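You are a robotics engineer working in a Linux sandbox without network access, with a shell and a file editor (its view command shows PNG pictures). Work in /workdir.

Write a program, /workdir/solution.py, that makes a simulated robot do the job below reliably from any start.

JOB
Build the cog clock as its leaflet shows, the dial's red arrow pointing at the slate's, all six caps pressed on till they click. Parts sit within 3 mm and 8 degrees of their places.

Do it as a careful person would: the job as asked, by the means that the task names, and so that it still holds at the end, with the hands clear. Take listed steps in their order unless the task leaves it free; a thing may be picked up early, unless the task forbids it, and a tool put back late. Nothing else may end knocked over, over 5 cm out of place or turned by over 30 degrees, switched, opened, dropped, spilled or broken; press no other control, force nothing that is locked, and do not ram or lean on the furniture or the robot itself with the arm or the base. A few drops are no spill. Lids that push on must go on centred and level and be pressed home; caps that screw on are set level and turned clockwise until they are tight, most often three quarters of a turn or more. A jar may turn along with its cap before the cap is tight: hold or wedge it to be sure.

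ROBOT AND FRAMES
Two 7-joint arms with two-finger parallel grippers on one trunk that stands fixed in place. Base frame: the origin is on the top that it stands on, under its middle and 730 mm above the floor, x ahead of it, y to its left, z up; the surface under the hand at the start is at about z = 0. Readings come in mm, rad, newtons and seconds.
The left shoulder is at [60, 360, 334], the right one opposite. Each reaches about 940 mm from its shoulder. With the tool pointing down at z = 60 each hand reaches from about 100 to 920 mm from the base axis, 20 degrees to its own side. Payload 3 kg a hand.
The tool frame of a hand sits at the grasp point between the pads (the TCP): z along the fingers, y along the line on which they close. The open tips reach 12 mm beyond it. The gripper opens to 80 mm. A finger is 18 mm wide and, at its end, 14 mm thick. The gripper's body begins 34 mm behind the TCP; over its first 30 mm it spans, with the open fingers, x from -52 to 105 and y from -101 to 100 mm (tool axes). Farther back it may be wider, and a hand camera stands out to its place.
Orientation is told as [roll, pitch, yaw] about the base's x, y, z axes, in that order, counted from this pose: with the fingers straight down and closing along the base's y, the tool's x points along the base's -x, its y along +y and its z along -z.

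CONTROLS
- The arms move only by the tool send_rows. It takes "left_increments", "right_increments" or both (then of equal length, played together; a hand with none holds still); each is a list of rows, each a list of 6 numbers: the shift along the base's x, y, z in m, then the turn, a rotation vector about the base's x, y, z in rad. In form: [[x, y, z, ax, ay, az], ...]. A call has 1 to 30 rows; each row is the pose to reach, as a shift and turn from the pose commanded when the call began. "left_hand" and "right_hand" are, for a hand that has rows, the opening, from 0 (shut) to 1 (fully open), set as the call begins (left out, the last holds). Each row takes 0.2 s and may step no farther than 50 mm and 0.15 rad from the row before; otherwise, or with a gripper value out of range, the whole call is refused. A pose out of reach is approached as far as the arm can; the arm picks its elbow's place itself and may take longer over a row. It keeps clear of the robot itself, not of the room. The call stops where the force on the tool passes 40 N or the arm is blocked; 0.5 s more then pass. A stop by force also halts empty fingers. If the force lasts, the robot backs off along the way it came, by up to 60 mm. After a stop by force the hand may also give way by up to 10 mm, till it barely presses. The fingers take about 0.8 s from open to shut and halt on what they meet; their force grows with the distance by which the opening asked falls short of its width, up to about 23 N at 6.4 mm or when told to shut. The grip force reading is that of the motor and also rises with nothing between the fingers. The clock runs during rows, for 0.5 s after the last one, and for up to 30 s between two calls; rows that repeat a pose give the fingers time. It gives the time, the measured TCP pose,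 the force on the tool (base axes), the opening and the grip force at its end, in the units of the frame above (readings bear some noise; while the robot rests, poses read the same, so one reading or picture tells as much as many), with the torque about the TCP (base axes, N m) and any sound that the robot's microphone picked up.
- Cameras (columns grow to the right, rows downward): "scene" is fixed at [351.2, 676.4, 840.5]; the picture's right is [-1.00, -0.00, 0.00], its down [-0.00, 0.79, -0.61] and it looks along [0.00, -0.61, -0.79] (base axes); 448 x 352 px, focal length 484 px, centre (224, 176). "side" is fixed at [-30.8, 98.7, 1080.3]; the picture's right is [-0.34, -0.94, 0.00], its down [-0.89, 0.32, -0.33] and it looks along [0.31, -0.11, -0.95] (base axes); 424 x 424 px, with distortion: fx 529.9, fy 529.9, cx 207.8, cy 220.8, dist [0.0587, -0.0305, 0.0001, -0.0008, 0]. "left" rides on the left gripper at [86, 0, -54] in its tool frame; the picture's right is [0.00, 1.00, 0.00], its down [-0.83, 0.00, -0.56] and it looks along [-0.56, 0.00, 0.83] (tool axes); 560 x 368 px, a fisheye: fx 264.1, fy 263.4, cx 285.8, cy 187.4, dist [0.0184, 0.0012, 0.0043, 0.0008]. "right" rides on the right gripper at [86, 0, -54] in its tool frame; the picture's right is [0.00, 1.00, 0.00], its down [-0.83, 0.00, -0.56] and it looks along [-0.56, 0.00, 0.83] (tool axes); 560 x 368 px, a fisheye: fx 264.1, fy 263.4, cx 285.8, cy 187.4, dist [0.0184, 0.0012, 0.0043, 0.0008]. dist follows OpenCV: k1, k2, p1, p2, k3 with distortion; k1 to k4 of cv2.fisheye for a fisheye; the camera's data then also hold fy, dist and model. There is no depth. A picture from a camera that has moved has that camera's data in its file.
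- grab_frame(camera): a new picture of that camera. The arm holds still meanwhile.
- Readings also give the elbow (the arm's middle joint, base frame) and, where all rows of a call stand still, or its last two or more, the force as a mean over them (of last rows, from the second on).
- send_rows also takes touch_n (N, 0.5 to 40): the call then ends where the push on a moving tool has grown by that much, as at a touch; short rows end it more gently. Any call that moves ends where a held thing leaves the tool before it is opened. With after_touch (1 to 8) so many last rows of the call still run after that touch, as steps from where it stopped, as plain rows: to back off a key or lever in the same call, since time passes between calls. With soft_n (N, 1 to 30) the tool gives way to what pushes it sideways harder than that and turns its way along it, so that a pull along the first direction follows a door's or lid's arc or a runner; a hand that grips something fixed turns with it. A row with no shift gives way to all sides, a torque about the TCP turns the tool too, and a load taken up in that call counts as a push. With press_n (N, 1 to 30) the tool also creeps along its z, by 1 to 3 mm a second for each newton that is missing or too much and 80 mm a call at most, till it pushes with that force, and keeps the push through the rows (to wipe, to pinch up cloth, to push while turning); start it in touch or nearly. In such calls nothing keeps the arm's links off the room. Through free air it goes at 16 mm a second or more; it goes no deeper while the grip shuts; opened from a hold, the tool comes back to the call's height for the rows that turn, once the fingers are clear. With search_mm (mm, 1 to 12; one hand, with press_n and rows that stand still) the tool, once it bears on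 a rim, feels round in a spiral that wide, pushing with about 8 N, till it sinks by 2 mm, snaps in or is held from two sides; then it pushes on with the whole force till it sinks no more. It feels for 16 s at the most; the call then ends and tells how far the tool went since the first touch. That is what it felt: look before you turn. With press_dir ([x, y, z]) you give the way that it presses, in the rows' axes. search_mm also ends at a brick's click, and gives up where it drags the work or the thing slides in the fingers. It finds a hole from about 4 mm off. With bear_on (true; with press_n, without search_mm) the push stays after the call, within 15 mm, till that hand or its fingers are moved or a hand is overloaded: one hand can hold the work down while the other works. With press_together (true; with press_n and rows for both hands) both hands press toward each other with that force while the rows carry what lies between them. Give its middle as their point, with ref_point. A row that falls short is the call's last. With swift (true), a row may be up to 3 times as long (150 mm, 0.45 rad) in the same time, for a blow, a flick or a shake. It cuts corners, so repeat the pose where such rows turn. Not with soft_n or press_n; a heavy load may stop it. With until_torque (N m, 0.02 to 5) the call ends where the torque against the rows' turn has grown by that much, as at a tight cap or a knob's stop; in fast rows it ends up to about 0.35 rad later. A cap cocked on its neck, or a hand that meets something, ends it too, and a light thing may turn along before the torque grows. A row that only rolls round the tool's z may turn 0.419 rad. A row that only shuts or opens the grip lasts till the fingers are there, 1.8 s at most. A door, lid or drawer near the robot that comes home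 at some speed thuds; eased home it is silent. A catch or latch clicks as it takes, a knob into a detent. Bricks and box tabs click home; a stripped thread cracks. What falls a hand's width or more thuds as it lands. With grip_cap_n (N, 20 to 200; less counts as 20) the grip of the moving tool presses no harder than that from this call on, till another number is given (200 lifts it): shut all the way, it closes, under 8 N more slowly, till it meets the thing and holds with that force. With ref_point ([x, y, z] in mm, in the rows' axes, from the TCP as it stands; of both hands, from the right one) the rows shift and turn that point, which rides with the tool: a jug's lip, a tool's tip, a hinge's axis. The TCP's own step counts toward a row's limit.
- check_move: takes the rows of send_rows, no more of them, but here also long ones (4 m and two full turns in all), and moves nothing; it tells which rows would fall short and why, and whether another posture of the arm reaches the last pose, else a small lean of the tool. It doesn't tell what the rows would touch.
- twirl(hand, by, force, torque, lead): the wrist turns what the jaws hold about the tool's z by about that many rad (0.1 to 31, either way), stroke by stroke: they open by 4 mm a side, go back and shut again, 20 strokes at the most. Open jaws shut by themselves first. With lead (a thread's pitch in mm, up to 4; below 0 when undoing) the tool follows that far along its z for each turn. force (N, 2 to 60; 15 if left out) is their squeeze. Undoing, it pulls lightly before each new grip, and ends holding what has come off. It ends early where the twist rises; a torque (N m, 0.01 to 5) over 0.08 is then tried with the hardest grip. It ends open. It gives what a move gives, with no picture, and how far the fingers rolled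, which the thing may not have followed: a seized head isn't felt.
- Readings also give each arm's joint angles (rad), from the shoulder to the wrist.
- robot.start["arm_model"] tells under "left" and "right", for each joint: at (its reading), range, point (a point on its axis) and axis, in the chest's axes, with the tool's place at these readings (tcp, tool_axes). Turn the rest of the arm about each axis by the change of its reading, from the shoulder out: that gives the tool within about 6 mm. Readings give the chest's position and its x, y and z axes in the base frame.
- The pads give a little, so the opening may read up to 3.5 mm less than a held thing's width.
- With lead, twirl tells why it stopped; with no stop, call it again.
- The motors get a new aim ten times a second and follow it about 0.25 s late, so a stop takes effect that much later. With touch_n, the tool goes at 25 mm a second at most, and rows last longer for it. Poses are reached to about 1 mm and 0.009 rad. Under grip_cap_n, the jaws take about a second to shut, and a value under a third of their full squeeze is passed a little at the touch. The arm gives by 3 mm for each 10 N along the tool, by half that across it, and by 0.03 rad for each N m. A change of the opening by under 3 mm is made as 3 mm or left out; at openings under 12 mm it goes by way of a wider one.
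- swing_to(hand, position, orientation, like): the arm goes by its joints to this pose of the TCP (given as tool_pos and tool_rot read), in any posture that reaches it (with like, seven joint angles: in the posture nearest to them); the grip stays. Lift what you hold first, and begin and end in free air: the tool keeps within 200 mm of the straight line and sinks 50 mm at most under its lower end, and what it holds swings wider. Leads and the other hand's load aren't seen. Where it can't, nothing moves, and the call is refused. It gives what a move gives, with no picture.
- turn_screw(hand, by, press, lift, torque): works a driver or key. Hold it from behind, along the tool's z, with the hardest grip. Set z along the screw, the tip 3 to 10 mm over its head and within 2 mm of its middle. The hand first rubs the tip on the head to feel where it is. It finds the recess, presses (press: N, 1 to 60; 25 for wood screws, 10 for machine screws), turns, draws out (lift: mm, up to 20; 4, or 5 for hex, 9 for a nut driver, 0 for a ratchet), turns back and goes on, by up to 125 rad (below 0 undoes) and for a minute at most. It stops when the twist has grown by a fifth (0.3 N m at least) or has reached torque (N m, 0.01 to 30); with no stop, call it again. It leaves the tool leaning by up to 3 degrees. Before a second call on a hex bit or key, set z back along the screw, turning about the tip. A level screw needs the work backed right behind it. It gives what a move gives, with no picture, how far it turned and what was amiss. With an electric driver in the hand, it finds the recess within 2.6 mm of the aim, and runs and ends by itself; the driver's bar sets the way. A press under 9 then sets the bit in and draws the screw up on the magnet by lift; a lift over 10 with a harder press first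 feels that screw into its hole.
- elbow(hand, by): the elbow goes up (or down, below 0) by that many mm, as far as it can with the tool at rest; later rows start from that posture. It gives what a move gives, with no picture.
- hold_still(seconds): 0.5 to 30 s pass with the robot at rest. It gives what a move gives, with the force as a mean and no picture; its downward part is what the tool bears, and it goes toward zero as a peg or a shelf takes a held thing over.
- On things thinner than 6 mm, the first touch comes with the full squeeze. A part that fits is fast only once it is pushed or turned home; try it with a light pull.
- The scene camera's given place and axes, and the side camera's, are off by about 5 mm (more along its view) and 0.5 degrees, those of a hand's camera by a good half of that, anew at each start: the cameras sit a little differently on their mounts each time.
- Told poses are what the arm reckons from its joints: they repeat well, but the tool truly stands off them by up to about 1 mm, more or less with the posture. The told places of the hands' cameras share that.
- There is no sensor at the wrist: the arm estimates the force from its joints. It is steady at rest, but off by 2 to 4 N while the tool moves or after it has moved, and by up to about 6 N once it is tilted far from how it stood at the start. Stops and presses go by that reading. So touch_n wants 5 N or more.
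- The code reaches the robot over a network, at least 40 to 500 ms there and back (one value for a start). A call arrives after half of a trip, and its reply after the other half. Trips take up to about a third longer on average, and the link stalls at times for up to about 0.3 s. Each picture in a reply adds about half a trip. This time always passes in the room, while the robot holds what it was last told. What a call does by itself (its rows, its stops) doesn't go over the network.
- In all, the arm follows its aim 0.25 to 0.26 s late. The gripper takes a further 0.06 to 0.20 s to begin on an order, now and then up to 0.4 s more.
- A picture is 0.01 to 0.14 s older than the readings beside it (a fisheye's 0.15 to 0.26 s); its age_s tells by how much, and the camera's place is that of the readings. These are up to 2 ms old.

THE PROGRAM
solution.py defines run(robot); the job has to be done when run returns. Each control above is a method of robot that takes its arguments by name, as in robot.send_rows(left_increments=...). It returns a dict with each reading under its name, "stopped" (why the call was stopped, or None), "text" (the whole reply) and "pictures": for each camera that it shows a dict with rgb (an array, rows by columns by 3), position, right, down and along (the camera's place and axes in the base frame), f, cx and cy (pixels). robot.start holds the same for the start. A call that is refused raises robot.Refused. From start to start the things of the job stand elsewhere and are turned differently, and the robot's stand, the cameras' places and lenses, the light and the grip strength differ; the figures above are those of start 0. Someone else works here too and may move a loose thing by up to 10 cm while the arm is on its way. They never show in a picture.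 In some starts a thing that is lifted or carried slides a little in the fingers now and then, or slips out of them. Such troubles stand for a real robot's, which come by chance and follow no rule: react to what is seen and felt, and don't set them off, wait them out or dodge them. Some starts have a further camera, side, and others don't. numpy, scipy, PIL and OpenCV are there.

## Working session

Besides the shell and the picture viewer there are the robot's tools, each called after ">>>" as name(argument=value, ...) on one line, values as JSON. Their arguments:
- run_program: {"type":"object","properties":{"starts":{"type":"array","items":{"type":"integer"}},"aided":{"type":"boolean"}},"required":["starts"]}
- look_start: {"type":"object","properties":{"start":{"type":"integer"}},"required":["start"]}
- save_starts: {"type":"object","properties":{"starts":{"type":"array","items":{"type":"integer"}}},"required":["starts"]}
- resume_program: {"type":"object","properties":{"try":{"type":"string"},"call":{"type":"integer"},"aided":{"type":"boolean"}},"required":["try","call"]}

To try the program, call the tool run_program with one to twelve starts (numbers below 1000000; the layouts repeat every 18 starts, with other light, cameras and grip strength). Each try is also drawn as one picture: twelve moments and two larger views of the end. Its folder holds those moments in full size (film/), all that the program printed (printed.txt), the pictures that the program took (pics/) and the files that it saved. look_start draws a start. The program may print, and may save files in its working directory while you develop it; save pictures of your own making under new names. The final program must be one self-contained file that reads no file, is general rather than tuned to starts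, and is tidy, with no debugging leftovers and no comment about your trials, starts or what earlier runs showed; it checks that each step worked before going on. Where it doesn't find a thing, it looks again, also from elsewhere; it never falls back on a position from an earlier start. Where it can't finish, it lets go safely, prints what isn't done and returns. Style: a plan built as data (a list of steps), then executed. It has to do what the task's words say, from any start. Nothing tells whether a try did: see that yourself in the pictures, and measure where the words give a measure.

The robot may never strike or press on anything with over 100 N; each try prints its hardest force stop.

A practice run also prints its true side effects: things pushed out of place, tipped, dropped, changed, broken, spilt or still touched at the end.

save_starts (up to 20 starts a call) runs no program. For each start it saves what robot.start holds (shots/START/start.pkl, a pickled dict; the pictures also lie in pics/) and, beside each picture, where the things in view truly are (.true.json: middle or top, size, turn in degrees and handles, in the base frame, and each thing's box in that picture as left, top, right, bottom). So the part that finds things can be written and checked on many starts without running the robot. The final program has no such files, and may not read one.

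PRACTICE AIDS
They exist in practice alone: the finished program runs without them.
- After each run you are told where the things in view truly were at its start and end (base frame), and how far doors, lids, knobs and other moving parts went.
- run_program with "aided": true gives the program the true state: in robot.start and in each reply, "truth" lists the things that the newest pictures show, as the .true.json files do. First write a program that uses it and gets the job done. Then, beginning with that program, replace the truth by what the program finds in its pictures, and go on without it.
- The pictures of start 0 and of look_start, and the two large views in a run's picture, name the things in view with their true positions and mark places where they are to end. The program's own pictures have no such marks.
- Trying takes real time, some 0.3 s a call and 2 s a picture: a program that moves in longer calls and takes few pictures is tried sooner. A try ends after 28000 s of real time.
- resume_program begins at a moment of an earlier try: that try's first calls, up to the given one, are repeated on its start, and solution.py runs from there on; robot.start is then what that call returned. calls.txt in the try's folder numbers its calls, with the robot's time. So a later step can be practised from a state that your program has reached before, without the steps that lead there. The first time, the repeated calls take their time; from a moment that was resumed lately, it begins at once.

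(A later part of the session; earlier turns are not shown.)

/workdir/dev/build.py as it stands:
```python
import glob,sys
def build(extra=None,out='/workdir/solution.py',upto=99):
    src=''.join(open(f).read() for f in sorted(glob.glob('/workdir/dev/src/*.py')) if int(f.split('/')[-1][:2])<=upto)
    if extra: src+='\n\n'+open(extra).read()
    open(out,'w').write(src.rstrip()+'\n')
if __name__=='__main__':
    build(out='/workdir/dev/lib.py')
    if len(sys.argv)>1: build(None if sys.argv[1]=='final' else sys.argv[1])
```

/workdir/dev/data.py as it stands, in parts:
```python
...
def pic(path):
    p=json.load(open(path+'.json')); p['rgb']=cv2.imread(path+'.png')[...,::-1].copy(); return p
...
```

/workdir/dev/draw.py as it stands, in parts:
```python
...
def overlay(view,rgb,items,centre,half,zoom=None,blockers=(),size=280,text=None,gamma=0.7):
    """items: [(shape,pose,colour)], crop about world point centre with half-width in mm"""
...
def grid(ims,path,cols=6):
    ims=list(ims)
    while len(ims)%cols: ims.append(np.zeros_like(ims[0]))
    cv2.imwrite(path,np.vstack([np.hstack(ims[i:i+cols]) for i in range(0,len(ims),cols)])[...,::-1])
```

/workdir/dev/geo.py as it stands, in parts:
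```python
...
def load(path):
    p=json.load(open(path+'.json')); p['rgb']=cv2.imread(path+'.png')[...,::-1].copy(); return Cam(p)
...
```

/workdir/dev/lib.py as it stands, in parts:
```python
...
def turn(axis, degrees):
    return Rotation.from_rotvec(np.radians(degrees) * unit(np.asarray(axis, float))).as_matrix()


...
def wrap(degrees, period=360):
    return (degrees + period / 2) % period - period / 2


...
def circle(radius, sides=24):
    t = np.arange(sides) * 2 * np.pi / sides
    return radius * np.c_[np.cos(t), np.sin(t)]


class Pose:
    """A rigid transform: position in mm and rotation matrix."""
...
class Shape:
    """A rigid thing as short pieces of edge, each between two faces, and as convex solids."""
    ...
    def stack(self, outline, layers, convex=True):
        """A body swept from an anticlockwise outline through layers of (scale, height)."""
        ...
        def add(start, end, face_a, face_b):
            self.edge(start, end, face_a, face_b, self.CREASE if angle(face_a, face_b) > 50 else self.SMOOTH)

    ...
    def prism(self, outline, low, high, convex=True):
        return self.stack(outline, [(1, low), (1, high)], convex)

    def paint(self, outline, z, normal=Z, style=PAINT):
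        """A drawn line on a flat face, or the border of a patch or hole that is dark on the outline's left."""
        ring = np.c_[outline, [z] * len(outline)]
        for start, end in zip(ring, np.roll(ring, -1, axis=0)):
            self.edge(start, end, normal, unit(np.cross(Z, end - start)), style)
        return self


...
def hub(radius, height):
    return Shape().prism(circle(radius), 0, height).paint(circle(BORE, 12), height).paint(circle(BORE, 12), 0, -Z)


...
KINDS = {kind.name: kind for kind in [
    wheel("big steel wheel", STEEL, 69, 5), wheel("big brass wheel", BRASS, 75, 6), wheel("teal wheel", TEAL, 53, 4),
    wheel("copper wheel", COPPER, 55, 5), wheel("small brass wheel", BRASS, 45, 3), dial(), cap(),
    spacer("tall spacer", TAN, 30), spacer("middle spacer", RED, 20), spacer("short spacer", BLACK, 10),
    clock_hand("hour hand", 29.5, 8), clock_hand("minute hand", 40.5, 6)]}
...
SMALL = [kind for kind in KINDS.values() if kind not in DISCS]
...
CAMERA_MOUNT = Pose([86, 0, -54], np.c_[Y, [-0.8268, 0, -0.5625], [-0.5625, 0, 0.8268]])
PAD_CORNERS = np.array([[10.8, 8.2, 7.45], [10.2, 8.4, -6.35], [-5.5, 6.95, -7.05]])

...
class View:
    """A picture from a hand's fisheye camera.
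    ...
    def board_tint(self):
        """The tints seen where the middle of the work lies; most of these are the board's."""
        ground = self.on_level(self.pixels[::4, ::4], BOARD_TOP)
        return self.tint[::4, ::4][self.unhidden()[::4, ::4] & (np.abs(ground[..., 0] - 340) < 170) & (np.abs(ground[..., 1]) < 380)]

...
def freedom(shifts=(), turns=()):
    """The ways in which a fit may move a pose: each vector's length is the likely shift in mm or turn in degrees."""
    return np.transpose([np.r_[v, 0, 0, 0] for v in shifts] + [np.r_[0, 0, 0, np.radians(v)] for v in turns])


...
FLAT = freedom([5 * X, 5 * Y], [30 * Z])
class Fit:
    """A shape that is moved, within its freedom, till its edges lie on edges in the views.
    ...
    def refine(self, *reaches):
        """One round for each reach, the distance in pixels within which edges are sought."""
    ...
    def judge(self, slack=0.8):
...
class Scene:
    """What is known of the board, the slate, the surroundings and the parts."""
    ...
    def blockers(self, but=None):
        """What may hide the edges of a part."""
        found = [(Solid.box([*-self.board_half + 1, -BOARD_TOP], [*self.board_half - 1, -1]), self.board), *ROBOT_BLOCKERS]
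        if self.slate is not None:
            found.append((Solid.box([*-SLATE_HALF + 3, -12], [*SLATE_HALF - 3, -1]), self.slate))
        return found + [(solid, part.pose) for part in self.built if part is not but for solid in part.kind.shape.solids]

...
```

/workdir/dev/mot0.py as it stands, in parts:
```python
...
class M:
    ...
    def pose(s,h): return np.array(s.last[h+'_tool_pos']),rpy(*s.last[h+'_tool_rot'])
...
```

>>> run_program(starts=[0,2,4,7,10,12,14,16], aided=true)

```text
start 0: the program ran to its end; ended at 313 s after 178 calls; force stops 0; side effects: none; picture: runs/015_start0/film.png
truly, at the start (base frame, mm): slate plaque middle [361.0, 34.0, 52.0], turned -4.0 degrees; big brass wheel middle [384.0, 304.0, 18.0], turned 28.0 degrees; copper wheel middle [486.0, 318.0, 18.0], turned 174.0 degrees; short spacer middle [205.0, 263.0, 17.0], turned -36.0 degrees; big steel wheel middle [543.0, -335.0, 13.0], turned -148.0 degrees; teal wheel middle [423.0, -290.0, 18.0], turned 10.0 degrees; short spacer middle [212.0, 296.0, 17.0], turned 179.0 degrees; small brass wheel middle [505.0, 210.0, 18.0], turned -4.0 degrees; middle spacer middle [271.0, 327.0, 22.0], turned -117.0 degrees; tall spacer middle [155.0, 176.0, 15.0], turned -78.0 degrees; clock dial middle [335.0, -292.0, 18.0], turned -90.0 degrees; hour hand middle [284.0, -117.0, 17.0], turned -49.0 degrees; minute hand middle [185.0, -56.0, 5.0], turned 90.0 degrees; pearl cap middle [195.0, 126.0, 18.0], turned -55.0 degrees; pearl cap middle [197.0, -199.0, 18.0], turned -54.0 degrees; pearl cap middle [217.0, 198.0, 18.0], turned 56.0 degrees
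truly, at the end (base frame, mm): slate plaque middle [361.0, 34.0, 52.0], turned -4.0 degrees; big brass wheel middle [384.0, 304.0, 18.0], turned 28.0 degrees; copper wheel middle [486.0, 318.0, 18.0], turned 174.0 degrees; short spacer middle [205.0, 263.0, 17.0], turned -36.0 degrees; big steel wheel middle [543.0, -335.0, 13.0], turned -148.0 degrees; teal wheel middle [423.0, -290.0, 18.0], turned 10.0 degrees; short spacer middle [212.0, 296.0, 17.0], turned 179.0 degrees; small brass wheel middle [505.0, 210.0, 18.0], turned -4.0 degrees; middle spacer middle [271.0, 327.0, 22.0], turned -117.0 degrees; tall spacer middle [155.0, 176.0, 15.0], turned -78.0 degrees; clock dial middle [335.0, -292.0, 18.0], turned -90.0 degrees; hour hand middle [284.0, -117.0, 17.0], turned -49.0 degrees; minute hand middle [185.0, -56.0, 5.0], turned 90.0 degrees; pearl cap middle [195.0, 126.0, 18.0], turned -55.0 degrees; pearl cap middle [197.0, -199.0, 18.0], turned -54.0 degrees; pearl cap middle [217.0, 198.0, 18.0], turned 56.0 degrees
spots 18 fails 3

start 2: the program ran to its end; ended at 295 s after 174 calls; force stops 0; side effects: none; picture: runs/015_start2/film.png
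truly, at the start (base frame, mm): slate plaque middle [391.0, -102.0, 52.0], turned 8.0 degrees; big brass wheel middle [514.0, 198.0, 18.0], turned -81.0 degrees; copper wheel middle [342.0, 214.0, 18.0], turned 164.0 degrees; short spacer middle [191.0, 145.0, 17.0], turned 132.0 degrees; big steel wheel middle [533.0, -403.0, 15.0], turned 64.0 degrees; teal wheel middle [486.0, -297.0, 18.0], turned 24.0 degrees; short spacer middle [272.0, 113.0, 17.0], turned -87.0 degrees; small brass wheel middle [381.0, 44.0, 18.0], turned -141.0 degrees; middle spacer middle [179.0, 218.0, 12.0], turned 153.0 degrees; tall spacer middle [282.0, 197.0, 27.0], turned 52.0 degrees; clock dial middle [328.0, -430.0, 18.0], turned -70.0 degrees; hour hand middle [199.0, -207.0, 17.0], turned 150.0 degrees; minute hand middle [223.0, -440.0, 17.0], turned 73.0 degrees; pearl cap middle [119.0, 34.0, 6.0], turned -37.0 degrees; pearl cap middle [151.0, -135.0, 6.0], turned -144.0 degrees; pearl cap middle [79.0, 59.0, 6.0], turned 95.0 degrees
truly, at the end (base frame, mm): slate plaque middle [391.0, -102.0, 52.0], turned 8.0 degrees; big brass wheel middle [514.0, 198.0, 18.0], turned -81.0 degrees; copper wheel middle [342.0, 214.0, 18.0], turned 164.0 degrees; short spacer middle [191.0, 145.0, 17.0], turned 132.0 degrees; big steel wheel middle [533.0, -403.0, 15.0], turned 64.0 degrees; teal wheel middle [486.0, -297.0, 18.0], turned 24.0 degrees; short spacer middle [272.0, 113.0, 17.0], turned -87.0 degrees; small brass wheel middle [381.0, 44.0, 18.0], turned -141.0 degrees; middle spacer middle [179.0, 218.0, 12.0], turned 153.0 degrees; tall spacer middle [282.0, 197.0, 27.0], turned 52.0 degrees; clock dial middle [328.0, -430.0, 18.0], turned -70.0 degrees; hour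 hand middle [199.0, -207.0, 17.0], turned 150.0 degrees; minute hand middle [223.0, -440.0, 17.0], turned 73.0 degrees; pearl cap middle [119.0, 34.0, 6.0], turned -37.0 degrees; pearl cap middle [151.0, -135.0, 6.0], turned -144.0 degrees; pearl cap middle [79.0, 59.0, 6.0], turned 95.0 degrees
spots 18 fails 0

start 4: the program ran to its end; ended at 383 s after 197 calls; force stops 0; side effects: none; picture: runs/015_start4/film.png
truly, at the start (base frame, mm): slate plaque middle [424.0, -15.0, 52.0], turned -100.0 degrees; big brass wheel middle [493.0, 294.0, 18.0], turned 175.0 degrees; copper wheel middle [386.0, 161.0, 18.0], turned -175.0 degrees; short spacer middle [190.0, 311.0, 17.0], turned 49.0 degrees; big steel wheel middle [508.0, -352.0, 18.0], turned -54.0 degrees; teal wheel middle [443.0, -216.0, 18.0], turned -47.0 degrees; short spacer middle [279.0, 168.0, 17.0], turned -156.0 degrees; small brass wheel middle [387.0, 231.0, 18.0], turned -173.0 degrees; middle spacer middle [274.0, 406.0, 10.0], turned -87.0 degrees; tall spacer middle [162.0, 208.0, 15.0], turned 131.0 degrees; clock dial middle [323.0, -334.0, 18.0], turned -69.0 degrees; hour hand middle [220.0, -25.0, 17.0], turned -13.0 degrees; minute hand middle [139.0, -246.0, 5.0], turned 73.0 degrees; pearl cap middle [96.0, 170.0, 6.0], turned 20.0 degrees; pearl cap middle [207.0, -147.0, 18.0], turned 13.0 degrees; pearl cap middle [61.0, 244.0, 6.0], turned 16.0 degrees
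truly, at the end (base frame, mm): slate plaque middle [424.0, -15.0, 52.0], turned -100.0 degrees; big brass wheel middle [493.0, 294.0, 18.0], turned 175.0 degrees; copper wheel middle [386.0, 161.0, 18.0], turned -175.0 degrees; short spacer middle [190.0, 311.0, 17.0], turned 49.0 degrees; big steel wheel middle [508.0, -352.0, 18.0], turned -54.0 degrees; teal wheel middle [443.0, -216.0, 18.0], turned -47.0 degrees; short spacer middle [279.0, 168.0, 17.0], turned -156.0 degrees; small brass wheel middle [387.0, 231.0, 18.0], turned -173.0 degrees; middle spacer middle [274.0, 406.0, 10.0], turned -87.0 degrees; tall spacer middle [162.0, 208.0, 15.0], turned 131.0 degrees; clock dial middle [323.0, -334.0, 18.0], turned -69.0 degrees; hour hand middle [220.0, -25.0, 17.0], turned -13.0 degrees; minute hand middle [139.0, -246.0, 5.0], turned 73.0 degrees; pearl cap middle [96.0, 170.0, 6.0], turned 20.0 degrees; pearl cap middle [207.0, -147.0, 18.0], turned 13.0 degrees; pearl cap middle [61.0, 244.0, 6.0], turned 16.0 degrees
spots 18 fails 0

start 7: the program ran to its end; ended at 369 s after 196 calls; force stops 0; side effects: none; picture: runs/015_start7/film.png
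truly, at the start (base frame, mm): slate plaque middle [357.0, -22.0, 52.0], turned -91.0 degrees; big brass wheel middle [447.0, 286.0, 18.0], turned -91.0 degrees; copper wheel middle [454.0, 201.0, 18.0], turned 1.0 degrees; short spacer middle [197.0, 111.0, 17.0], turned -155.0 degrees; big steel wheel middle [543.0, -353.0, 6.0], turned -142.0 degrees; teal wheel middle [406.0, -221.0, 18.0], turned -54.0 degrees; short spacer middle [246.0, 114.0, 17.0], turned 174.0 degrees; small brass wheel middle [355.0, 196.0, 18.0], turned 172.0 degrees; middle spacer middle [271.0, 232.0, 22.0], turned 128.0 degrees; tall spacer middle [324.0, 373.0, 8.0], turned -12.0 degrees; clock dial middle [322.0, -314.0, 18.0], turned -91.0 degrees; hour hand middle [238.0, -312.0, 17.0], turned 123.0 degrees; minute hand middle [237.0, 22.0, 17.0], turned 136.0 degrees; pearl cap middle [160.0, 255.0, 6.0], turned 13.0 degrees; pearl cap middle [183.0, -157.0, 18.0], turned 57.0 degrees; pearl cap middle [217.0, 214.0, 18.0], turned 84.0 degrees
truly, at the end (base frame, mm): slate plaque middle [357.0, -22.0, 52.0], turned -91.0 degrees; big brass wheel middle [447.0, 286.0, 18.0], turned -91.0 degrees; copper wheel middle [454.0, 201.0, 18.0], turned 1.0 degrees; short spacer middle [197.0, 111.0, 17.0], turned -155.0 degrees; big steel wheel middle [543.0, -353.0, 6.0], turned -142.0 degrees; teal wheel middle [406.0, -221.0, 18.0], turned -54.0 degrees; short spacer middle [246.0, 114.0, 17.0], turned 174.0 degrees; small brass wheel middle [355.0, 196.0, 18.0], turned 172.0 degrees; middle spacer middle [228.0, 158.0, 22.0], turned 128.0 degrees; tall spacer middle [324.0, 373.0, 8.0], turned -12.0 degrees; clock dial middle [322.0, -314.0, 18.0], turned -91.0 degrees;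 hour hand middle [238.0, -312.0, 17.0], turned 123.0 degrees; minute hand middle [237.0, 22.0, 17.0], turned 136.0 degrees; pearl cap middle [160.0, 255.0, 6.0], turned 13.0 degrees; pearl cap middle [183.0, -157.0, 18.0], turned 57.0 degrees; pearl cap middle [217.0, 214.0, 18.0], turned 84.0 degrees
spots 19 fails 0

start 10: the program ran to its end; ended at 367 s after 193 calls; force stops 0; side effects: none; picture: runs/015_start10/film.png
truly, at the start (base frame, mm): slate plaque middle [397.0, -93.0, 52.0], turned 12.0 degrees; big brass wheel middle [344.0, 86.0, 18.0], turned 6.0 degrees; copper wheel middle [497.0, 187.0, 18.0], turned 2.0 degrees; short spacer middle [182.0, 313.0, 8.0], turned 94.0 degrees; big steel wheel middle [523.0, -344.0, 17.0], turned -45.0 degrees; teal wheel middle [422.0, -323.0, 18.0], turned 119.0 degrees; short spacer middle [257.0, 288.0, 17.0], turned 127.0 degrees; small brass wheel middle [353.0, 267.0, 18.0], turned 19.0 degrees; middle spacer middle [290.0, 403.0, 10.0], turned -54.0 degrees; tall spacer middle [299.0, 301.0, 27.0], turned 78.0 degrees; clock dial middle [307.0, -277.0, 18.0], turned 92.0 degrees; hour hand middle [237.0, 97.0, 17.0], turned -40.0 degrees; minute hand middle [136.0, -55.0, 5.0], turned 127.0 degrees; pearl cap middle [125.0, 136.0, 6.0], turned -97.0 degrees; pearl cap middle [205.0, -188.0, 18.0], turned 77.0 degrees; pearl cap middle [260.0, 231.0, 18.0], turned 53.0 degrees
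truly, at the end (base frame, mm): slate plaque middle [397.0, -93.0, 52.0], turned 12.0 degrees; big brass wheel middle [344.0, 86.0, 18.0], turned 6.0 degrees; copper wheel middle [497.0, 187.0, 18.0], turned 2.0 degrees; short spacer middle [182.0, 313.0, 8.0], turned 94.0 degrees; big steel wheel middle [523.0, -344.0, 17.0], turned -45.0 degrees; teal wheel middle [422.0, -323.0, 18.0], turned 119.0 degrees; short spacer middle [257.0, 288.0, 17.0], turned 127.0 degrees; small brass wheel middle [353.0, 267.0, 18.0], turned 19.0 degrees; middle spacer middle [290.0, 403.0, 10.0], turned -54.0 degrees; tall spacer middle [299.0, 301.0, 27.0], turned 78.0 degrees; clock dial middle [307.0, -277.0, 18.0], turned 92.0 degrees; hour hand middle [237.0, 97.0, 17.0], turned -40.0 degrees; minute hand middle [136.0, -55.0, 5.0], turned 127.0 degrees; pearl cap middle [125.0, 136.0, 6.0], turned -97.0 degrees; pearl cap middle [205.0, -188.0, 18.0], turned 77.0 degrees; pearl cap middle [260.0, 231.0, 18.0], turned 53.0 degrees
spots 19 fails 2

start 12: the program ran to its end; ended at 315 s after 176 calls; force stops 0; side effects: none; picture: runs/015_start12/film.png
truly, at the start (base frame, mm): slate plaque middle [365.0, -100.0, 52.0], turned -90.0 degrees; big brass wheel middle [530.0, 214.0, 16.0], turned -177.0 degrees; copper wheel middle [397.0, 77.0, 18.0], turned -25.0 degrees; short spacer middle [310.0, 48.0, 17.0], turned 55.0 degrees; big steel wheel middle [551.0, -424.0, 12.0], turned -35.0 degrees; teal wheel middle [483.0, -282.0, 18.0], turned -28.0 degrees; short spacer middle [255.0, 260.0, 17.0], turned -174.0 degrees; small brass wheel middle [374.0, 153.0, 18.0], turned 94.0 degrees; middle spacer middle [263.0, 196.0, 22.0],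 turned -103.0 degrees; tall spacer middle [303.0, 153.0, 27.0], turned -158.0 degrees; clock dial middle [322.0, -368.0, 18.0], turned -162.0 degrees; hour hand middle [213.0, -65.0, 17.0], turned 23.0 degrees; minute hand middle [242.0, -121.0, 17.0], turned -40.0 degrees; pearl cap middle [106.0, 35.0, 6.0], turned 135.0 degrees; pearl cap middle [202.0, -191.0, 18.0], turned -88.0 degrees; pearl cap middle [251.0, 107.0, 18.0], turned 84.0 degrees
truly, at the end (base frame, mm): slate plaque middle [365.0, -100.0, 52.0], turned -90.0 degrees; big brass wheel middle [530.0, 214.0, 16.0], turned -177.0 degrees; copper wheel middle [397.0, 77.0, 18.0], turned -25.0 degrees; short spacer middle [310.0, 48.0, 17.0], turned 55.0 degrees; big steel wheel middle [551.0, -424.0, 12.0], turned -35.0 degrees; teal wheel middle [483.0, -282.0, 18.0], turned -28.0 degrees; short spacer middle [255.0, 260.0, 17.0], turned -174.0 degrees; small brass wheel middle [374.0, 153.0, 18.0], turned 94.0 degrees; middle spacer middle [263.0, 196.0, 22.0], turned -103.0 degrees; tall spacer middle [303.0, 153.0, 27.0], turned -158.0 degrees; clock dial middle [322.0, -368.0, 18.0], turned -162.0 degrees; hour hand middle [213.0, -65.0, 17.0], turned 23.0 degrees; minute hand middle [242.0, -121.0, 17.0], turned -40.0 degrees; pearl cap middle [106.0, 35.0, 6.0], turned 135.0 degrees; pearl cap middle [202.0, -191.0, 18.0], turned -88.0 degrees; pearl cap middle [251.0, 107.0, 18.0], turned 84.0 degrees
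spots 18 fails 0

start 14: the program ran to its end; ended at 332 s after 188 calls; force stops 0; side effects: none; picture: runs/015_start14/film.png
truly, at the start (base frame, mm): slate plaque middle [365.0, -50.0, 52.0], turned -90.0 degrees; big brass wheel middle [329.0, 142.0, 18.0], turned 49.0 degrees; copper wheel middle [475.0, 158.0, 18.0], turned 64.0 degrees; short spacer middle [251.0, 189.0, 17.0], turned -179.0 degrees; big steel wheel middle [489.0, -385.0, 18.0], turned 74.0 degrees; teal wheel middle [433.0, -224.0, 18.0], turned 37.0 degrees; short spacer middle [177.0, 210.0, 8.0], turned -88.0 degrees; small brass wheel middle [499.0, -15.0, 18.0], turned 72.0 degrees; middle spacer middle [282.0, 330.0, 10.0], turned -108.0 degrees; tall spacer middle [164.0, 300.0, 8.0], turned 88.0 degrees; clock dial middle [335.0, -342.0, 18.0], turned -90.0 degrees; hour hand middle [187.0, -69.0, 16.0], turned -89.0 degrees; minute hand middle [326.0, -467.0, 5.0], turned 172.0 degrees; pearl cap middle [226.0, 61.0, 18.0], turned 10.0 degrees; pearl cap middle [204.0, -168.0, 18.0], turned 23.0 degrees; pearl cap middle [227.0, 132.0, 18.0], turned -58.0 degrees
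truly, at the end (base frame, mm): slate plaque middle [365.0, -50.0, 52.0], turned -90.0 degrees; big brass wheel middle [329.0, 142.0, 18.0], turned 49.0 degrees; copper wheel middle [475.0, 158.0, 18.0], turned 64.0 degrees; short spacer middle [275.0, 113.0, 17.0], turned 166.0 degrees; big steel wheel middle [489.0, -385.0, 18.0], turned 74.0 degrees; teal wheel middle [433.0, -224.0, 18.0], turned 37.0 degrees; short spacer middle [177.0, 210.0, 8.0], turned -88.0 degrees; small brass wheel middle [499.0, -15.0, 18.0], turned 72.0 degrees; middle spacer middle [282.0, 330.0, 10.0], turned -108.0 degrees; tall spacer middle [164.0, 300.0, 8.0], turned 88.0 degrees; clock dial middle [335.0, -342.0, 18.0], turned -90.0 degrees; hour hand middle [187.0, -69.0, 16.0], turned -89.0 degrees; minute hand middle [326.0, -467.0, 5.0], turned 172.0 degrees; pearl cap middle [226.0, 61.0, 18.0], turned 10.0 degrees; pearl cap middle [204.0, -168.0, 18.0], turned 23.0 degrees; pearl cap middle [227.0, 132.0, 18.0], turned -58.0 degrees
spots 19 fails 0

start 16: the program ran to its end; ended at 352 s after 189 calls; force stops 0; side effects: none; picture: runs/015_start16/film.png
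truly, at the start (base frame, mm): slate plaque middle [365.0, 0.0, 52.0], turned -90.0 degrees; big brass wheel middle [525.0, 315.0, 17.0], turned 86.0 degrees; copper wheel middle [397.0, 298.0, 18.0], turned -34.0 degrees; short spacer middle [306.0, 165.0, 17.0], turned -23.0 degrees; big steel wheel middle [475.0, -289.0, 18.0], turned -5.0 degrees; teal wheel middle [437.0, -179.0, 18.0], turned 147.0 degrees; short spacer middle [152.0, 198.0, 5.0], turned -173.0 degrees; small brass wheel middle [333.0, 223.0, 18.0], turned -90.0 degrees; middle spacer middle [141.0, 233.0, 10.0], turned 43.0 degrees; tall spacer middle [176.0, 337.0, 15.0], turned 57.0 degrees; clock dial middle [328.0, -332.0, 18.0], turned 129.0 degrees; hour hand middle [118.0, -21.0, 5.0], turned 128.0 degrees; minute hand middle [99.0, -118.0, 5.0], turned 168.0 degrees; pearl cap middle [203.0, 186.0, 18.0], turned -170.0 degrees; pearl cap middle [173.0, -138.0, 6.0], turned 169.0 degrees; pearl cap middle [237.0, 220.0, 18.0], turned -90.0 degrees
truly, at the end (base frame, mm): slate plaque middle [365.0, 0.0, 52.0], turned -90.0 degrees; big brass wheel middle [525.0, 315.0, 17.0], turned 86.0 degrees; copper wheel middle [397.0, 298.0, 18.0], turned -34.0 degrees; short spacer middle [306.0, 165.0, 17.0], turned -23.0 degrees; big steel wheel middle [475.0, -289.0, 18.0], turned -5.0 degrees; teal wheel middle [437.0, -179.0, 18.0], turned 147.0 degrees; short spacer middle [152.0, 198.0, 5.0], turned -173.0 degrees; small brass wheel middle [333.0, 223.0, 18.0], turned -90.0 degrees; middle spacer middle [141.0, 233.0, 10.0], turned 43.0 degrees; tall spacer middle [176.0, 337.0, 15.0], turned 57.0 degrees; clock dial middle [328.0, -332.0, 18.0], turned 129.0 degrees; hour hand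 middle [118.0, -21.0, 5.0], turned 128.0 degrees; minute hand middle [99.0, -118.0, 5.0], turned 168.0 degrees; pearl cap middle [203.0, 186.0, 18.0], turned -170.0 degrees; pearl cap middle [173.0, -138.0, 6.0], turned 169.0 degrees; pearl cap middle [237.0, 220.0, 18.0], turned -90.0 degrees
spots 19 fails 1
```

```bash
cd /workdir; for d in runs/015*; do echo $d $(grep -c check_move $d/log.txt) $(grep -v "check_move\|^\[" $d/log.txt | cut -c1-200); done; python - <<'EOF'
import pickle
d=pickle.load(open('/workdir/runs/014_start9/looks.pkl','rb'))
print(d['spots'][3][:3],d['spots'][3][3][0][0][0],str(d['spots'][3][3][0][0][1])[:600])
EOF
ls runs/014_start9/pics | tail -4
```

```text
runs/015_start0 0 124 send_rows stopped in row 13 (right hand): the arm was blocked (forearm on something outside); the commanded pose is now the measured one TROUBLE the right arm was stopped on its way 129 send_rows stopped in row 11 (right hand): the arm was blocked; the commanded pose is now the measured one TROUBLE the right arm was stopped on its way 134 send_rows stopped in row 11 (right hand): the arm was blocked (forearm on something outside); the commanded pose is now the measured one TROUBLE the right arm was stopped on its way
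runs/015_start10 0 78 send_rows stopped in row 11 (right hand): the arm was blocked (forearm on something outside); the commanded pose is now the measured one TROUBLE the right arm was stopped on its way 96 send_rows stopped in row 10 (right hand): the arm was blocked (forearm on something outside); the commanded pose is now the measured one TROUBLE the right arm was stopped on its way
runs/015_start12 0
runs/015_start14 0
runs/015_start16 0 98 send_rows stopped in row 14 (right hand): the arm was blocked; the commanded pose is now the measured one TROUBLE the right arm was stopped on its way
runs/015_start2 0
runs/015_start4 0
runs/015_start7 0
(['short spacer', 'hour hand', 'minute hand'], array([158.06390722, 200.90746881,  17.        ]), np.float64(0.9698643050690353)) 121 [{'name': 'slate plaque', 'centre': [315.0, 0.0, 52.0], 'size': [236.0, 170.0, 80.0], 'yaw': -90.0, 'tilt': 0, 'foot_top_z': [12.0, 92.0]}, {'name': 'big brass wheel', 'centre': [330.0, 300.0, 18.0], 'size': [75.0, 75.0, 12.0], 'yaw': -123.0, 'tilt': 0, 'foot_top_z': [12.0, 24.0]}, {'name': 'copper wheel', 'centre': [402.0, 171.0, 18.0], 'size': [55.0, 55.0, 12.0], 'yaw': -103.0, 'tilt': 0, 'foot_top_z': [12.0, 24.0]}, {'name': 'short spacer', 'centre': [153.0, 156.0, 17.0], 'size': [16.0, 16.0, 10.0], 'yaw': -19.0, 'tilt': 0, 'foot_top_z': [12.0, 22.0]}, {'name': 'big steel wheel', 'centre': 
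303_right.json
303_right.png
306_right.json
306_right.png
```

```bash
cd /workdir && sed -n 72,80p runs/015_start10/calls.txt; grep -B3 -A2 "^78" runs/015_start10/log.txt | cut -c1-120;  grep -A2 "^124" runs/015_start0/log.txt | cut -c1-120; cat > solution.py <<'EOF'
def run(robot):
    s=robot.start
    for k in s:
        if k.startswith('right_'): print(k,s[k])
    robot.grab_frame(camera='scene')
EOF
```

```text
72 121.2 s check_move
73 125.8 s send_rows
74 130.3 s send_rows
75 130.5 s grab_frame
76 131.1 s check_move
77 135.5 s send_rows
78 138.4 s send_rows
79 138.8 s check_move
80 142.1 s send_rows
['short spacer', 'hour hand', 'minute hand'] [182. 313.   5.] [('right', 155, 136), ('left', 132, 189)] 0.6
['tall spacer'] [298. 303.  17.] [('left', 132, 134), ('right', 180, 138)] 0.6
['short spacer', 'hour hand', 'minute hand'] [257. 289.  17.] [('right', 180, 139), ('right', 180, 138)] 0.5
78 send_rows stopped in row 11 (right hand): the arm was blocked (forearm on something outside); the commanded pose is n
TROUBLE the right arm was stopped on its way
['cap'] [195. 275.  17.] [] 0.2
124 send_rows stopped in row 13 (right hand): the arm was blocked (forearm on something outside); the commanded pose is 
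TROUBLE the right arm was stopped on its way
['short spacer', 'hour hand', 'minute hand'] [182. -73.   5.] [('right', 155, 137)] 0.5
```

>>> resume_program(try="015_start10", call=78)

```text
start 10: the program ran to its end; ended at 139 s after 1 calls; force stops 0; side effects: none; picture: runs/016_start10/film.png
truly, at the start (base frame, mm): slate plaque middle [397.0, -93.0, 52.0], turned 12.0 degrees; big brass wheel middle [344.0, 86.0, 18.0], turned 6.0 degrees; copper wheel middle [497.0, 187.0, 18.0], turned 2.0 degrees; short spacer middle [182.0, 313.0, 8.0], turned 94.0 degrees; big steel wheel middle [523.0, -344.0, 17.0], turned -45.0 degrees; teal wheel middle [422.0, -323.0, 18.0], turned 119.0 degrees; short spacer middle [257.0, 288.0, 17.0], turned 127.0 degrees; small brass wheel middle [353.0, 267.0, 18.0], turned 19.0 degrees; middle spacer middle [290.0, 403.0, 10.0], turned -54.0 degrees; tall spacer middle [299.0, 301.0, 27.0], turned 78.0 degrees; clock dial middle [307.0, -277.0, 18.0], turned 92.0 degrees; hour hand middle [237.0, 97.0, 17.0], turned -40.0 degrees; minute hand middle [136.0, -55.0, 5.0], turned 127.0 degrees; pearl cap middle [125.0, 136.0, 6.0], turned -97.0 degrees; pearl cap middle [205.0, -188.0, 18.0], turned 77.0 degrees; pearl cap middle [260.0, 231.0, 18.0], turned 53.0 degrees
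truly, at the end (base frame, mm): slate plaque middle [397.0, -93.0, 52.0], turned 12.0 degrees; big brass wheel middle [344.0, 86.0, 18.0], turned 6.0 degrees; copper wheel middle [497.0, 187.0, 18.0], turned 2.0 degrees; short spacer middle [182.0, 313.0, 8.0], turned 94.0 degrees; big steel wheel middle [523.0, -344.0, 17.0], turned -45.0 degrees; teal wheel middle [422.0, -323.0, 18.0], turned 119.0 degrees; short spacer middle [257.0, 288.0, 17.0], turned 127.0 degrees; small brass wheel middle [353.0, 267.0, 18.0], turned 19.0 degrees; middle spacer middle [290.0, 403.0, 10.0], turned -54.0 degrees; tall spacer middle [299.0, 301.0, 27.0], turned 78.0 degrees; clock dial middle [307.0, -277.0, 18.0], turned 92.0 degrees; hour hand middle [237.0, 97.0, 17.0], turned -40.0 degrees; minute hand middle [136.0, -55.0, 5.0], turned 127.0 degrees; pearl cap middle [125.0, 136.0, 6.0], turned -97.0 degrees; pearl cap middle [205.0, -188.0, 18.0], turned 77.0 degrees; pearl cap middle [260.0, 231.0, 18.0], turned 53.0 degrees
right_tool_pos [457.2, -225.3, 359.4]
right_tool_rot [0.17, 0.105, -0.056]
right_contact_force [-0.3, 1.7, 0.1]
right_torque [-0.15, 0.02, 0.16]
right_gripper_width 80.0
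right_grasp_force 0.1
right_joint angles [1.075, -0.534, -0.737, 2.4, -0.162, 1.176, 0.545]
right_elbow [57.0, -482.1, 637.0]
```

```bash
cd /workdir && ls runs/016_start10/pics; python - <<'EOF'
import pickle
for s in (0,10,16,2,12):
    d=pickle.load(open(f'/workdir/runs/015_start{s}/looks.pkl','rb'))['scene']
    print(s,d['board'][0].round(),d['table_low'],d['table_high'],'wall y',d['board'][0][1]+d['table_low'][1])
EOF
```

```text
099_scene.json
099_scene.png
0 [355.  -1.  12.] [-427. -592.] [317. 587.] wall y -593.2496975407432
10 [356.   2.  12.] [-424. -589.] [323. 587.] wall y -586.8866779020224
16 [356.  -2.  12.] [-424. -592.] [320. 590.] wall y -594.1385182431899
2 [ 355. -100.   12.] [-424. -592.] [320. 590.] wall y -692.2901167177282
12 [ 354. -101.   12.] [-424. -592.] [323. 593.] wall y -693.3172535626571
```

View /workdir/runs/016_start10/film.png

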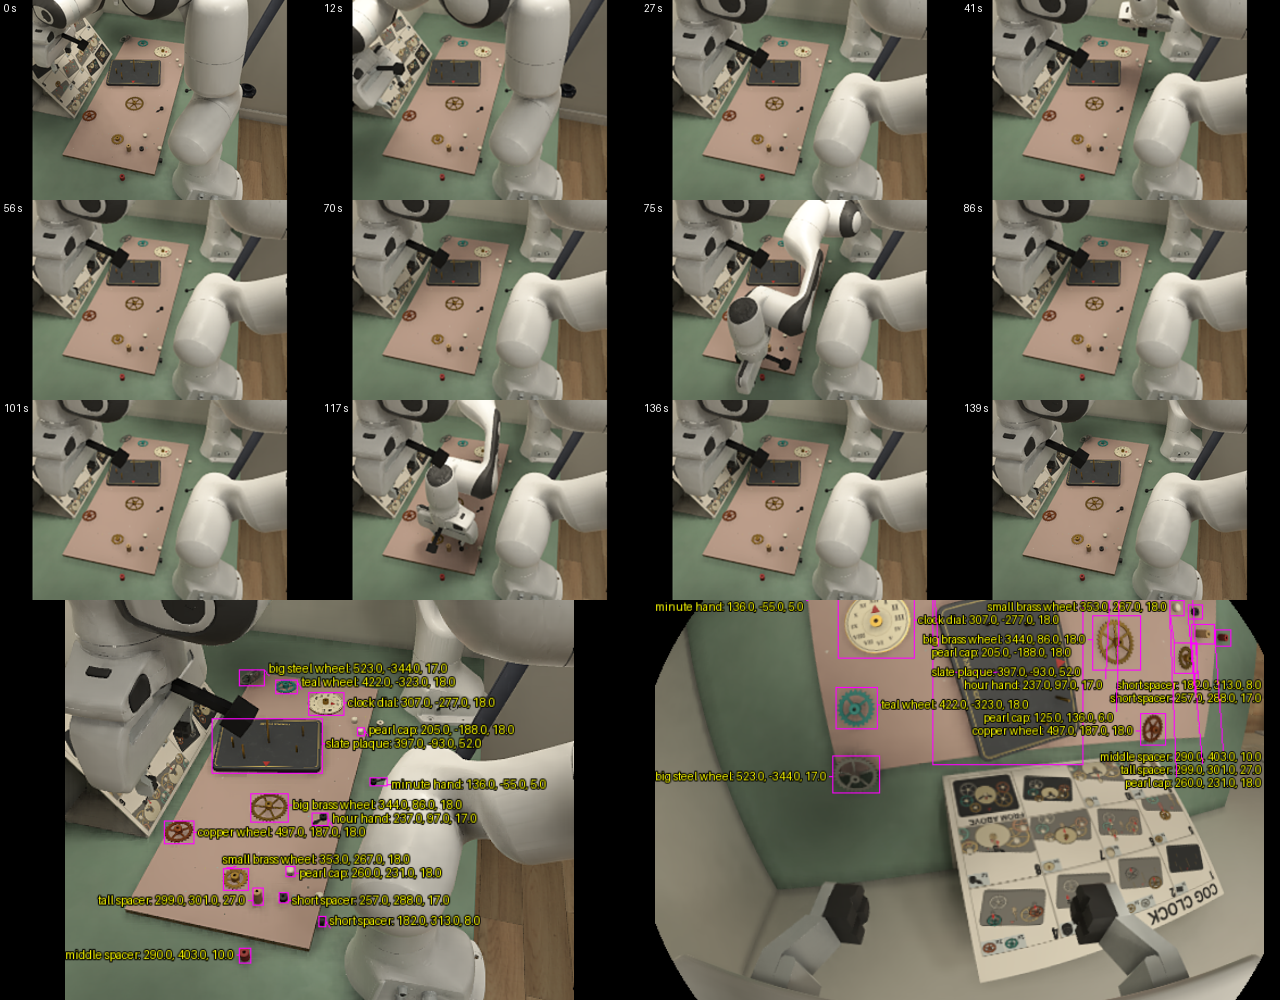

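```bash
cd /workdir && cat >> dev/data.py <<'EOF'
def looks(d):
    """yields scene, [(kinds,middle,weight,views,truth)]"""
    import lib
    D=pickle.load(open(d+'/looks.pkl','rb')); sc=lib.Scene.__new__(lib.Scene); sc.loose=[]; sc.built=[]
    for k,v in D['scene'].items(): setattr(sc,k,lib.Pose(*v) if k in('board','slate','leaflet') else v)
    files=sorted(f[:-4] for f in glob.glob(d+'/pics/*.png') if '/000_' not in f)
    n=sum(len(s[3]) for s in D['spots']); files=files[len(files)-n:]; out=[]
    for kinds,mid,w,rec in D['spots']:
        vs=[]; T=[]
        for (num,truth),side,opening in rec:
            f=files.pop(0); assert side in f
            p=pic(f); v=lib.View(p,opening,lib.Pose(D['arms'][side][0],lib.CAMERA_MOUNT.rot)); v.tint-=D['arms'][side][1]; v.rgb=p['rgb']; vs.append(v); T=truth
        if len(vs)==2:
            t=min(T,key=lambda t: np.linalg.norm(mid[:2]-t['centre'][:2]))
            out.append(([lib.KINDS[k] for k in kinds],mid,w,vs,t if np.linalg.norm(mid[:2]-t['centre'][:2])<22 else None))
    return sc,out
def look_dirs(): return sorted(glob.glob('/workdir/runs/01[45]_*'),key=lambda d:int(d.split('start')[1]))
def true_pose(t,kind):
    import lib
    return lib.Pose(t['centre'],lib.turn(lib.Z,t['yaw'])@lib.turn(lib.X,t['tilt']))@lib.Pose(-kind.middle)
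EOF
cat > dev/t_show.py <<'EOF'
import sys; sys.path.insert(0,'/workdir/dev')
from lib import *; import lib,data,draw
ims=[]
for d in data.look_dirs():
    sc,L=data.looks(d); seen=set()
    for kinds,mid,w,vs,t in L:
        if t is None: continue
        k=[k for k in KINDS.values() if k.name in t['name']][0]
        odd=t['tilt']>25
        if odd or (d.endswith('start4') and k in SMALL and k not in seen) or (d.endswith('start7') and k.family in('cap','hand') and k not in seen):
            seen.add(k)
            ims+=[draw.overlay(v,v.rgb,[] if odd else [(k.shape,data.true_pose(t,k),(255,0,0))],np.array(t['centre']),k.reach+6,size=200,text=f"{d.split('start')[1]} {k.name} {t['tilt']}") for v in vs]
draw.grid(ims[:48],'/workdir/view/a.png',8)
EOF
python dev/t_show.py
```

```text
(no output)
```

View /workdir/view/a.png

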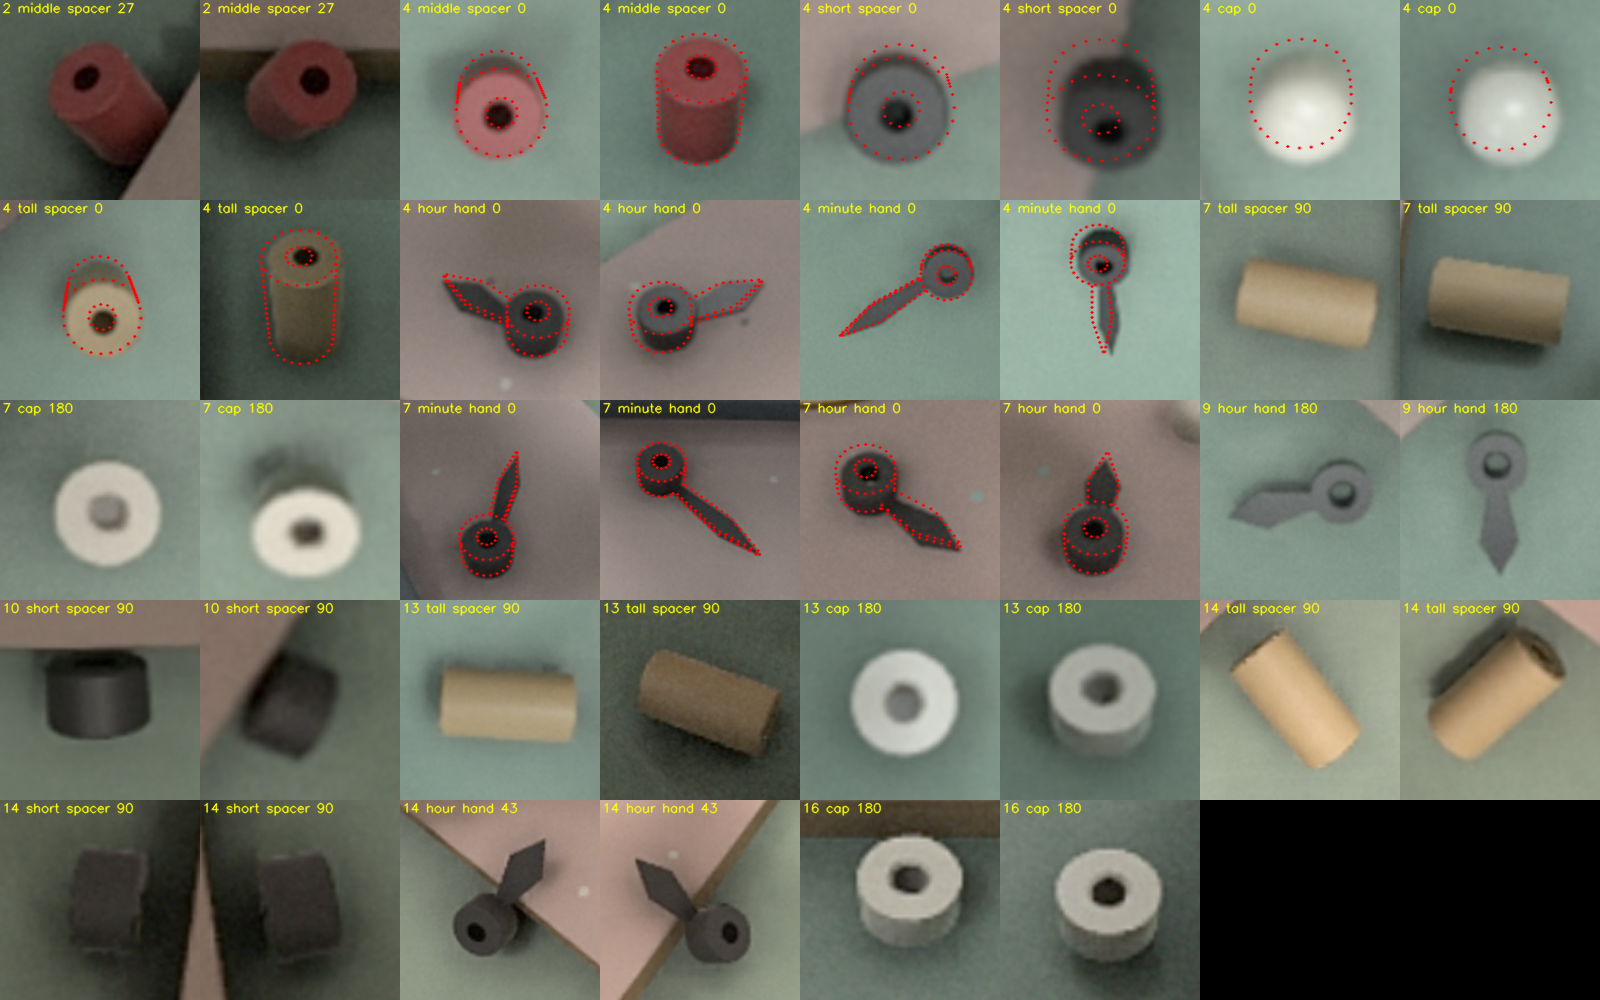

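```bash
cd /workdir && cat > dev/t_bias.py <<'EOF'
import sys; sys.path.insert(0,'/workdir/dev')
from lib import *; import lib,data,draw
np.set_printoptions(precision=2,suppress=True,linewidth=200)
allr=[]
for d in data.look_dirs():
    sc,L=data.looks(d); R={}
    for kinds,mid,w,vs,t in L:
        if t is None or t['tilt']>0: continue
        k=[k for k in KINDS.values() if k.name in t['name']][0]
        if k.family not in('wheel','dial'): continue
        P=data.true_pose(t,k)
        for v in vs:
            f=Fit(k.shape,P,[v],freedom(5*np.eye(3),[3*Z]),sc.blockers(),k.colour).refine(6,4,3,2,2,2).judge()
            if f.share>0.5:
                e=f.pose.pos-P.pos
                R.setdefault(tuple(v.board_tint()[:0].shape)+(round(v.focal[0],1),),[]).append(np.r_[e@v.pose.rot,np.linalg.norm(P.pos-v.pose.pos),f.share,wrap(f.pose.yaw-P.yaw,k.period),e@v.tool.rot]); allr.append((k.name,R[tuple(v.board_tint()[:0].shape)+(round(v.focal[0],1),)][-1]))
    for key,r in R.items(): print(d[-8:],len(r),np.mean(r,0)[:3],np.std(r,0)[:3])
A=np.array([r for _,r in allr]); print('all',A.mean(0),A.std(0))
for n in {n for n,_ in allr}: print(n,np.mean([r for m,r in allr if m==n],0))
EOF
python dev/t_bias.py
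```

```text
5_start0 6 [-0.59 -0.46 -0.13] [0.62 0.47 0.61]
5_start2 7 [-0.19  0.02  0.09] [0.91 0.8  1.37]
5_start4 9 [ 0.21 -0.54  0.79] [1.15 1.18 1.5 ]
5_start7 9 [-0.46 -0.73 -0.1 ] [0.44 0.87 1.11]
4_start9 9 [ 0.31 -0.39  1.04] [0.45 0.6  1.6 ]
_start10 6 [ 0.15 -0.24  0.47] [0.52 0.93 1.22]
_start12 5 [-0.05 -0.63  0.68] [0.53 0.41 0.67]
_start13 8 [-0.46 -1.15  0.96] [0.73 0.57 1.34]
_start14 8 [-0.63 -0.37  1.14] [1.07 0.76 0.93]
_start16 8 [-0.39 -0.27 -0.14] [1.24 0.71 0.99]
all [ -0.21  -0.49   0.5  142.98   0.69   0.1    0.12  -0.21   0.69] [0.9  0.84 1.31 2.47 0.09 0.44 1.07 0.9  1.13]
big steel wheel [  0.23  -0.42   0.66 143.79   0.6   -0.03  -0.03   0.23   0.78]
small brass wheel [ -0.4   -0.44   1.38 143.1    0.72   0.12  -0.41  -0.4    1.39]
big brass wheel [ -0.17  -0.8    0.   142.51   0.69   0.23   0.66  -0.17   0.45]
copper wheel [ -0.42  -0.81   0.75 143.24   0.59   0.08   0.24  -0.42   1.08]
dial [ -0.05   0.14  -1.89 144.78   0.51  -0.24   0.95  -0.05  -1.64]
teal wheel [ -0.18  -0.29   0.17 142.49   0.76   0.11   0.14  -0.18   0.31]
```

```bash
cd /workdir && sed -i 's/PAD_CORNERS = np.array(\[\[10.8, 8.2, 7.45\], \[10.2, 8.4, -6.35\], \[-5.5, 6.95, -7.05\]\])/PAD_CORNERS = np.array([[10.7, 8.2, 6.85], [10.1, 8.4, -6.95], [-5.6, 6.95, -7.65]])/' dev/src/30_vision.py && sed -i "s/lib.Pose(D\['arms'\]\[side\]\[0\],/lib.Pose(D['arms'][side][0]+[-0.1,0,-0.6],/" dev/data.py && python dev/build.py && cat > dev/t_shape.py <<'EOF'
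import sys,os; os.environ['OMP_NUM_THREADS']=os.environ['OPENBLAS_NUM_THREADS']='1'; sys.path.insert(0,'/workdir/dev')
from lib import *; import lib,data,draw
cv2.setNumThreads(1)
S={}
for d in data.look_dirs():
    sc,L=data.looks(d)
    for kinds,mid,w,vs,t in L:
        if t is None or t['tilt']>0: continue
        k=[k for k in KINDS.values() if k.name in t['name']][0]
        if k.name in('cap','hour hand','minute hand','dial','short spacer','middle spacer') and len(S.setdefault(k.name,[]))<10:
            for v in vs: del v.rgb
            S[k.name].append((data.true_pose(t,k),vs,sc.blockers()[:1]))
def score(name,shape):
    k=KINDS[name]
    return np.mean([Fit(shape,P,vs,FLAT,b,k.colour,0.8).refine(5,3,2,2).judge(0.5).share for P,vs,b in S[name]])
def capshape(R,h0,top,r1):
    t=np.radians([22,45,67,90]); lay=[(1,0),(1,h0)]+[((r1+(R-r1)*np.cos(a))/R,h0+(top-h0)*np.sin(a)) for a in t]
    return Shape().stack(circle(R),lay)
def hand(R,H,length,w,knee,root,th,bore):
    blade=np.array([(-root,5),(root,5),(w/2,knee),(0,length),(-w/2,knee)])
    return Shape().prism(circle(R),0,H).paint(circle(bore,12),H).prism(blade,0,th)
def dialshape(R,ring,aw,a0,a1,disc,hr):
    s=hub(hr,12).prism(circle(R,48),0,disc).paint(circle(ring,48),disc,style=Shape.DARK_LINE); return s.paint([(-aw,a0),(aw,a0),(0,a1)],disc)
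def sp(R,H,bore): return Shape().prism(circle(R),0,H).paint(circle(bore,12),H)
def tune(job):
    name,f,x,steps=job; f=globals()[f]; x=list(x); best=score(name,f(*x)); b0=best
    for scale in (1,0.5):
        for i,s in enumerate(steps):
            for sign in (1,-1):
                moved=False
                while s:
                    y=list(x); y[i]+=sign*s*scale
                    if y[i]<=0: break
                    v=score(name,f(*y))
                    if v>best+0.001: best,x,moved=v,y,True
                    else: break
                if moved: break
    return name,round(b0,3),round(best,3),np.round(x,2).tolist()
from multiprocessing import Pool
for r in Pool(2).imap(tune,[('cap','capshape',(8,5,12,0.5),(0.25,1,0.6,1)),('hour hand','hand',(7.5,9,29.5,8,19,2.4,2,2.8),(.25,.5,.8,.6,1,.3,.5,.25)),('minute hand','hand',(7.5,9,40.5,6,26,1.8,2,2.8),(.25,.5,.8,.6,1.5,.3,.5,.25)),('dial','dialshape',(44,39.7,5.8,13.2,24.5,3,8),(.3,.3,.4,.5,.6,.5,.4)),('short spacer','sp',(8,10,2.8),(.25,.5,.25)),('middle spacer','sp',(8,20,2.8),(.25,.5,.25))]): print(r,flush=True)
EOF
time python dev/t_shape.py
```

```text
('cap', np.float64(0.427), np.float64(0.649), [8.38, 6.0, 12.6, 0.5])
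('hour hand', np.float64(0.429), np.float64(0.566), [7.25, 8.5, 29.1, 9.2, 20.0, 1.95, 1.25, 2.8])
('minute hand', np.float64(0.574), np.float64(0.689), [7.38, 8.5, 40.9, 6.9, 27.5, 1.5, 1.25, 2.68])
('dial', np.float64(0.318), np.float64(0.658), [42.65, 40.0, 5.6, 13.2, 24.5, 3.5, 7.8])
('short spacer', np.float64(0.467), np.float64(0.607), [7.75, 9.5, 2.68])
('middle spacer', np.float64(0.552), np.float64(0.676), [7.88, 19.25, 2.55])
real	0m29.198s
user	0m41.356s
sys	0m1.246s
```

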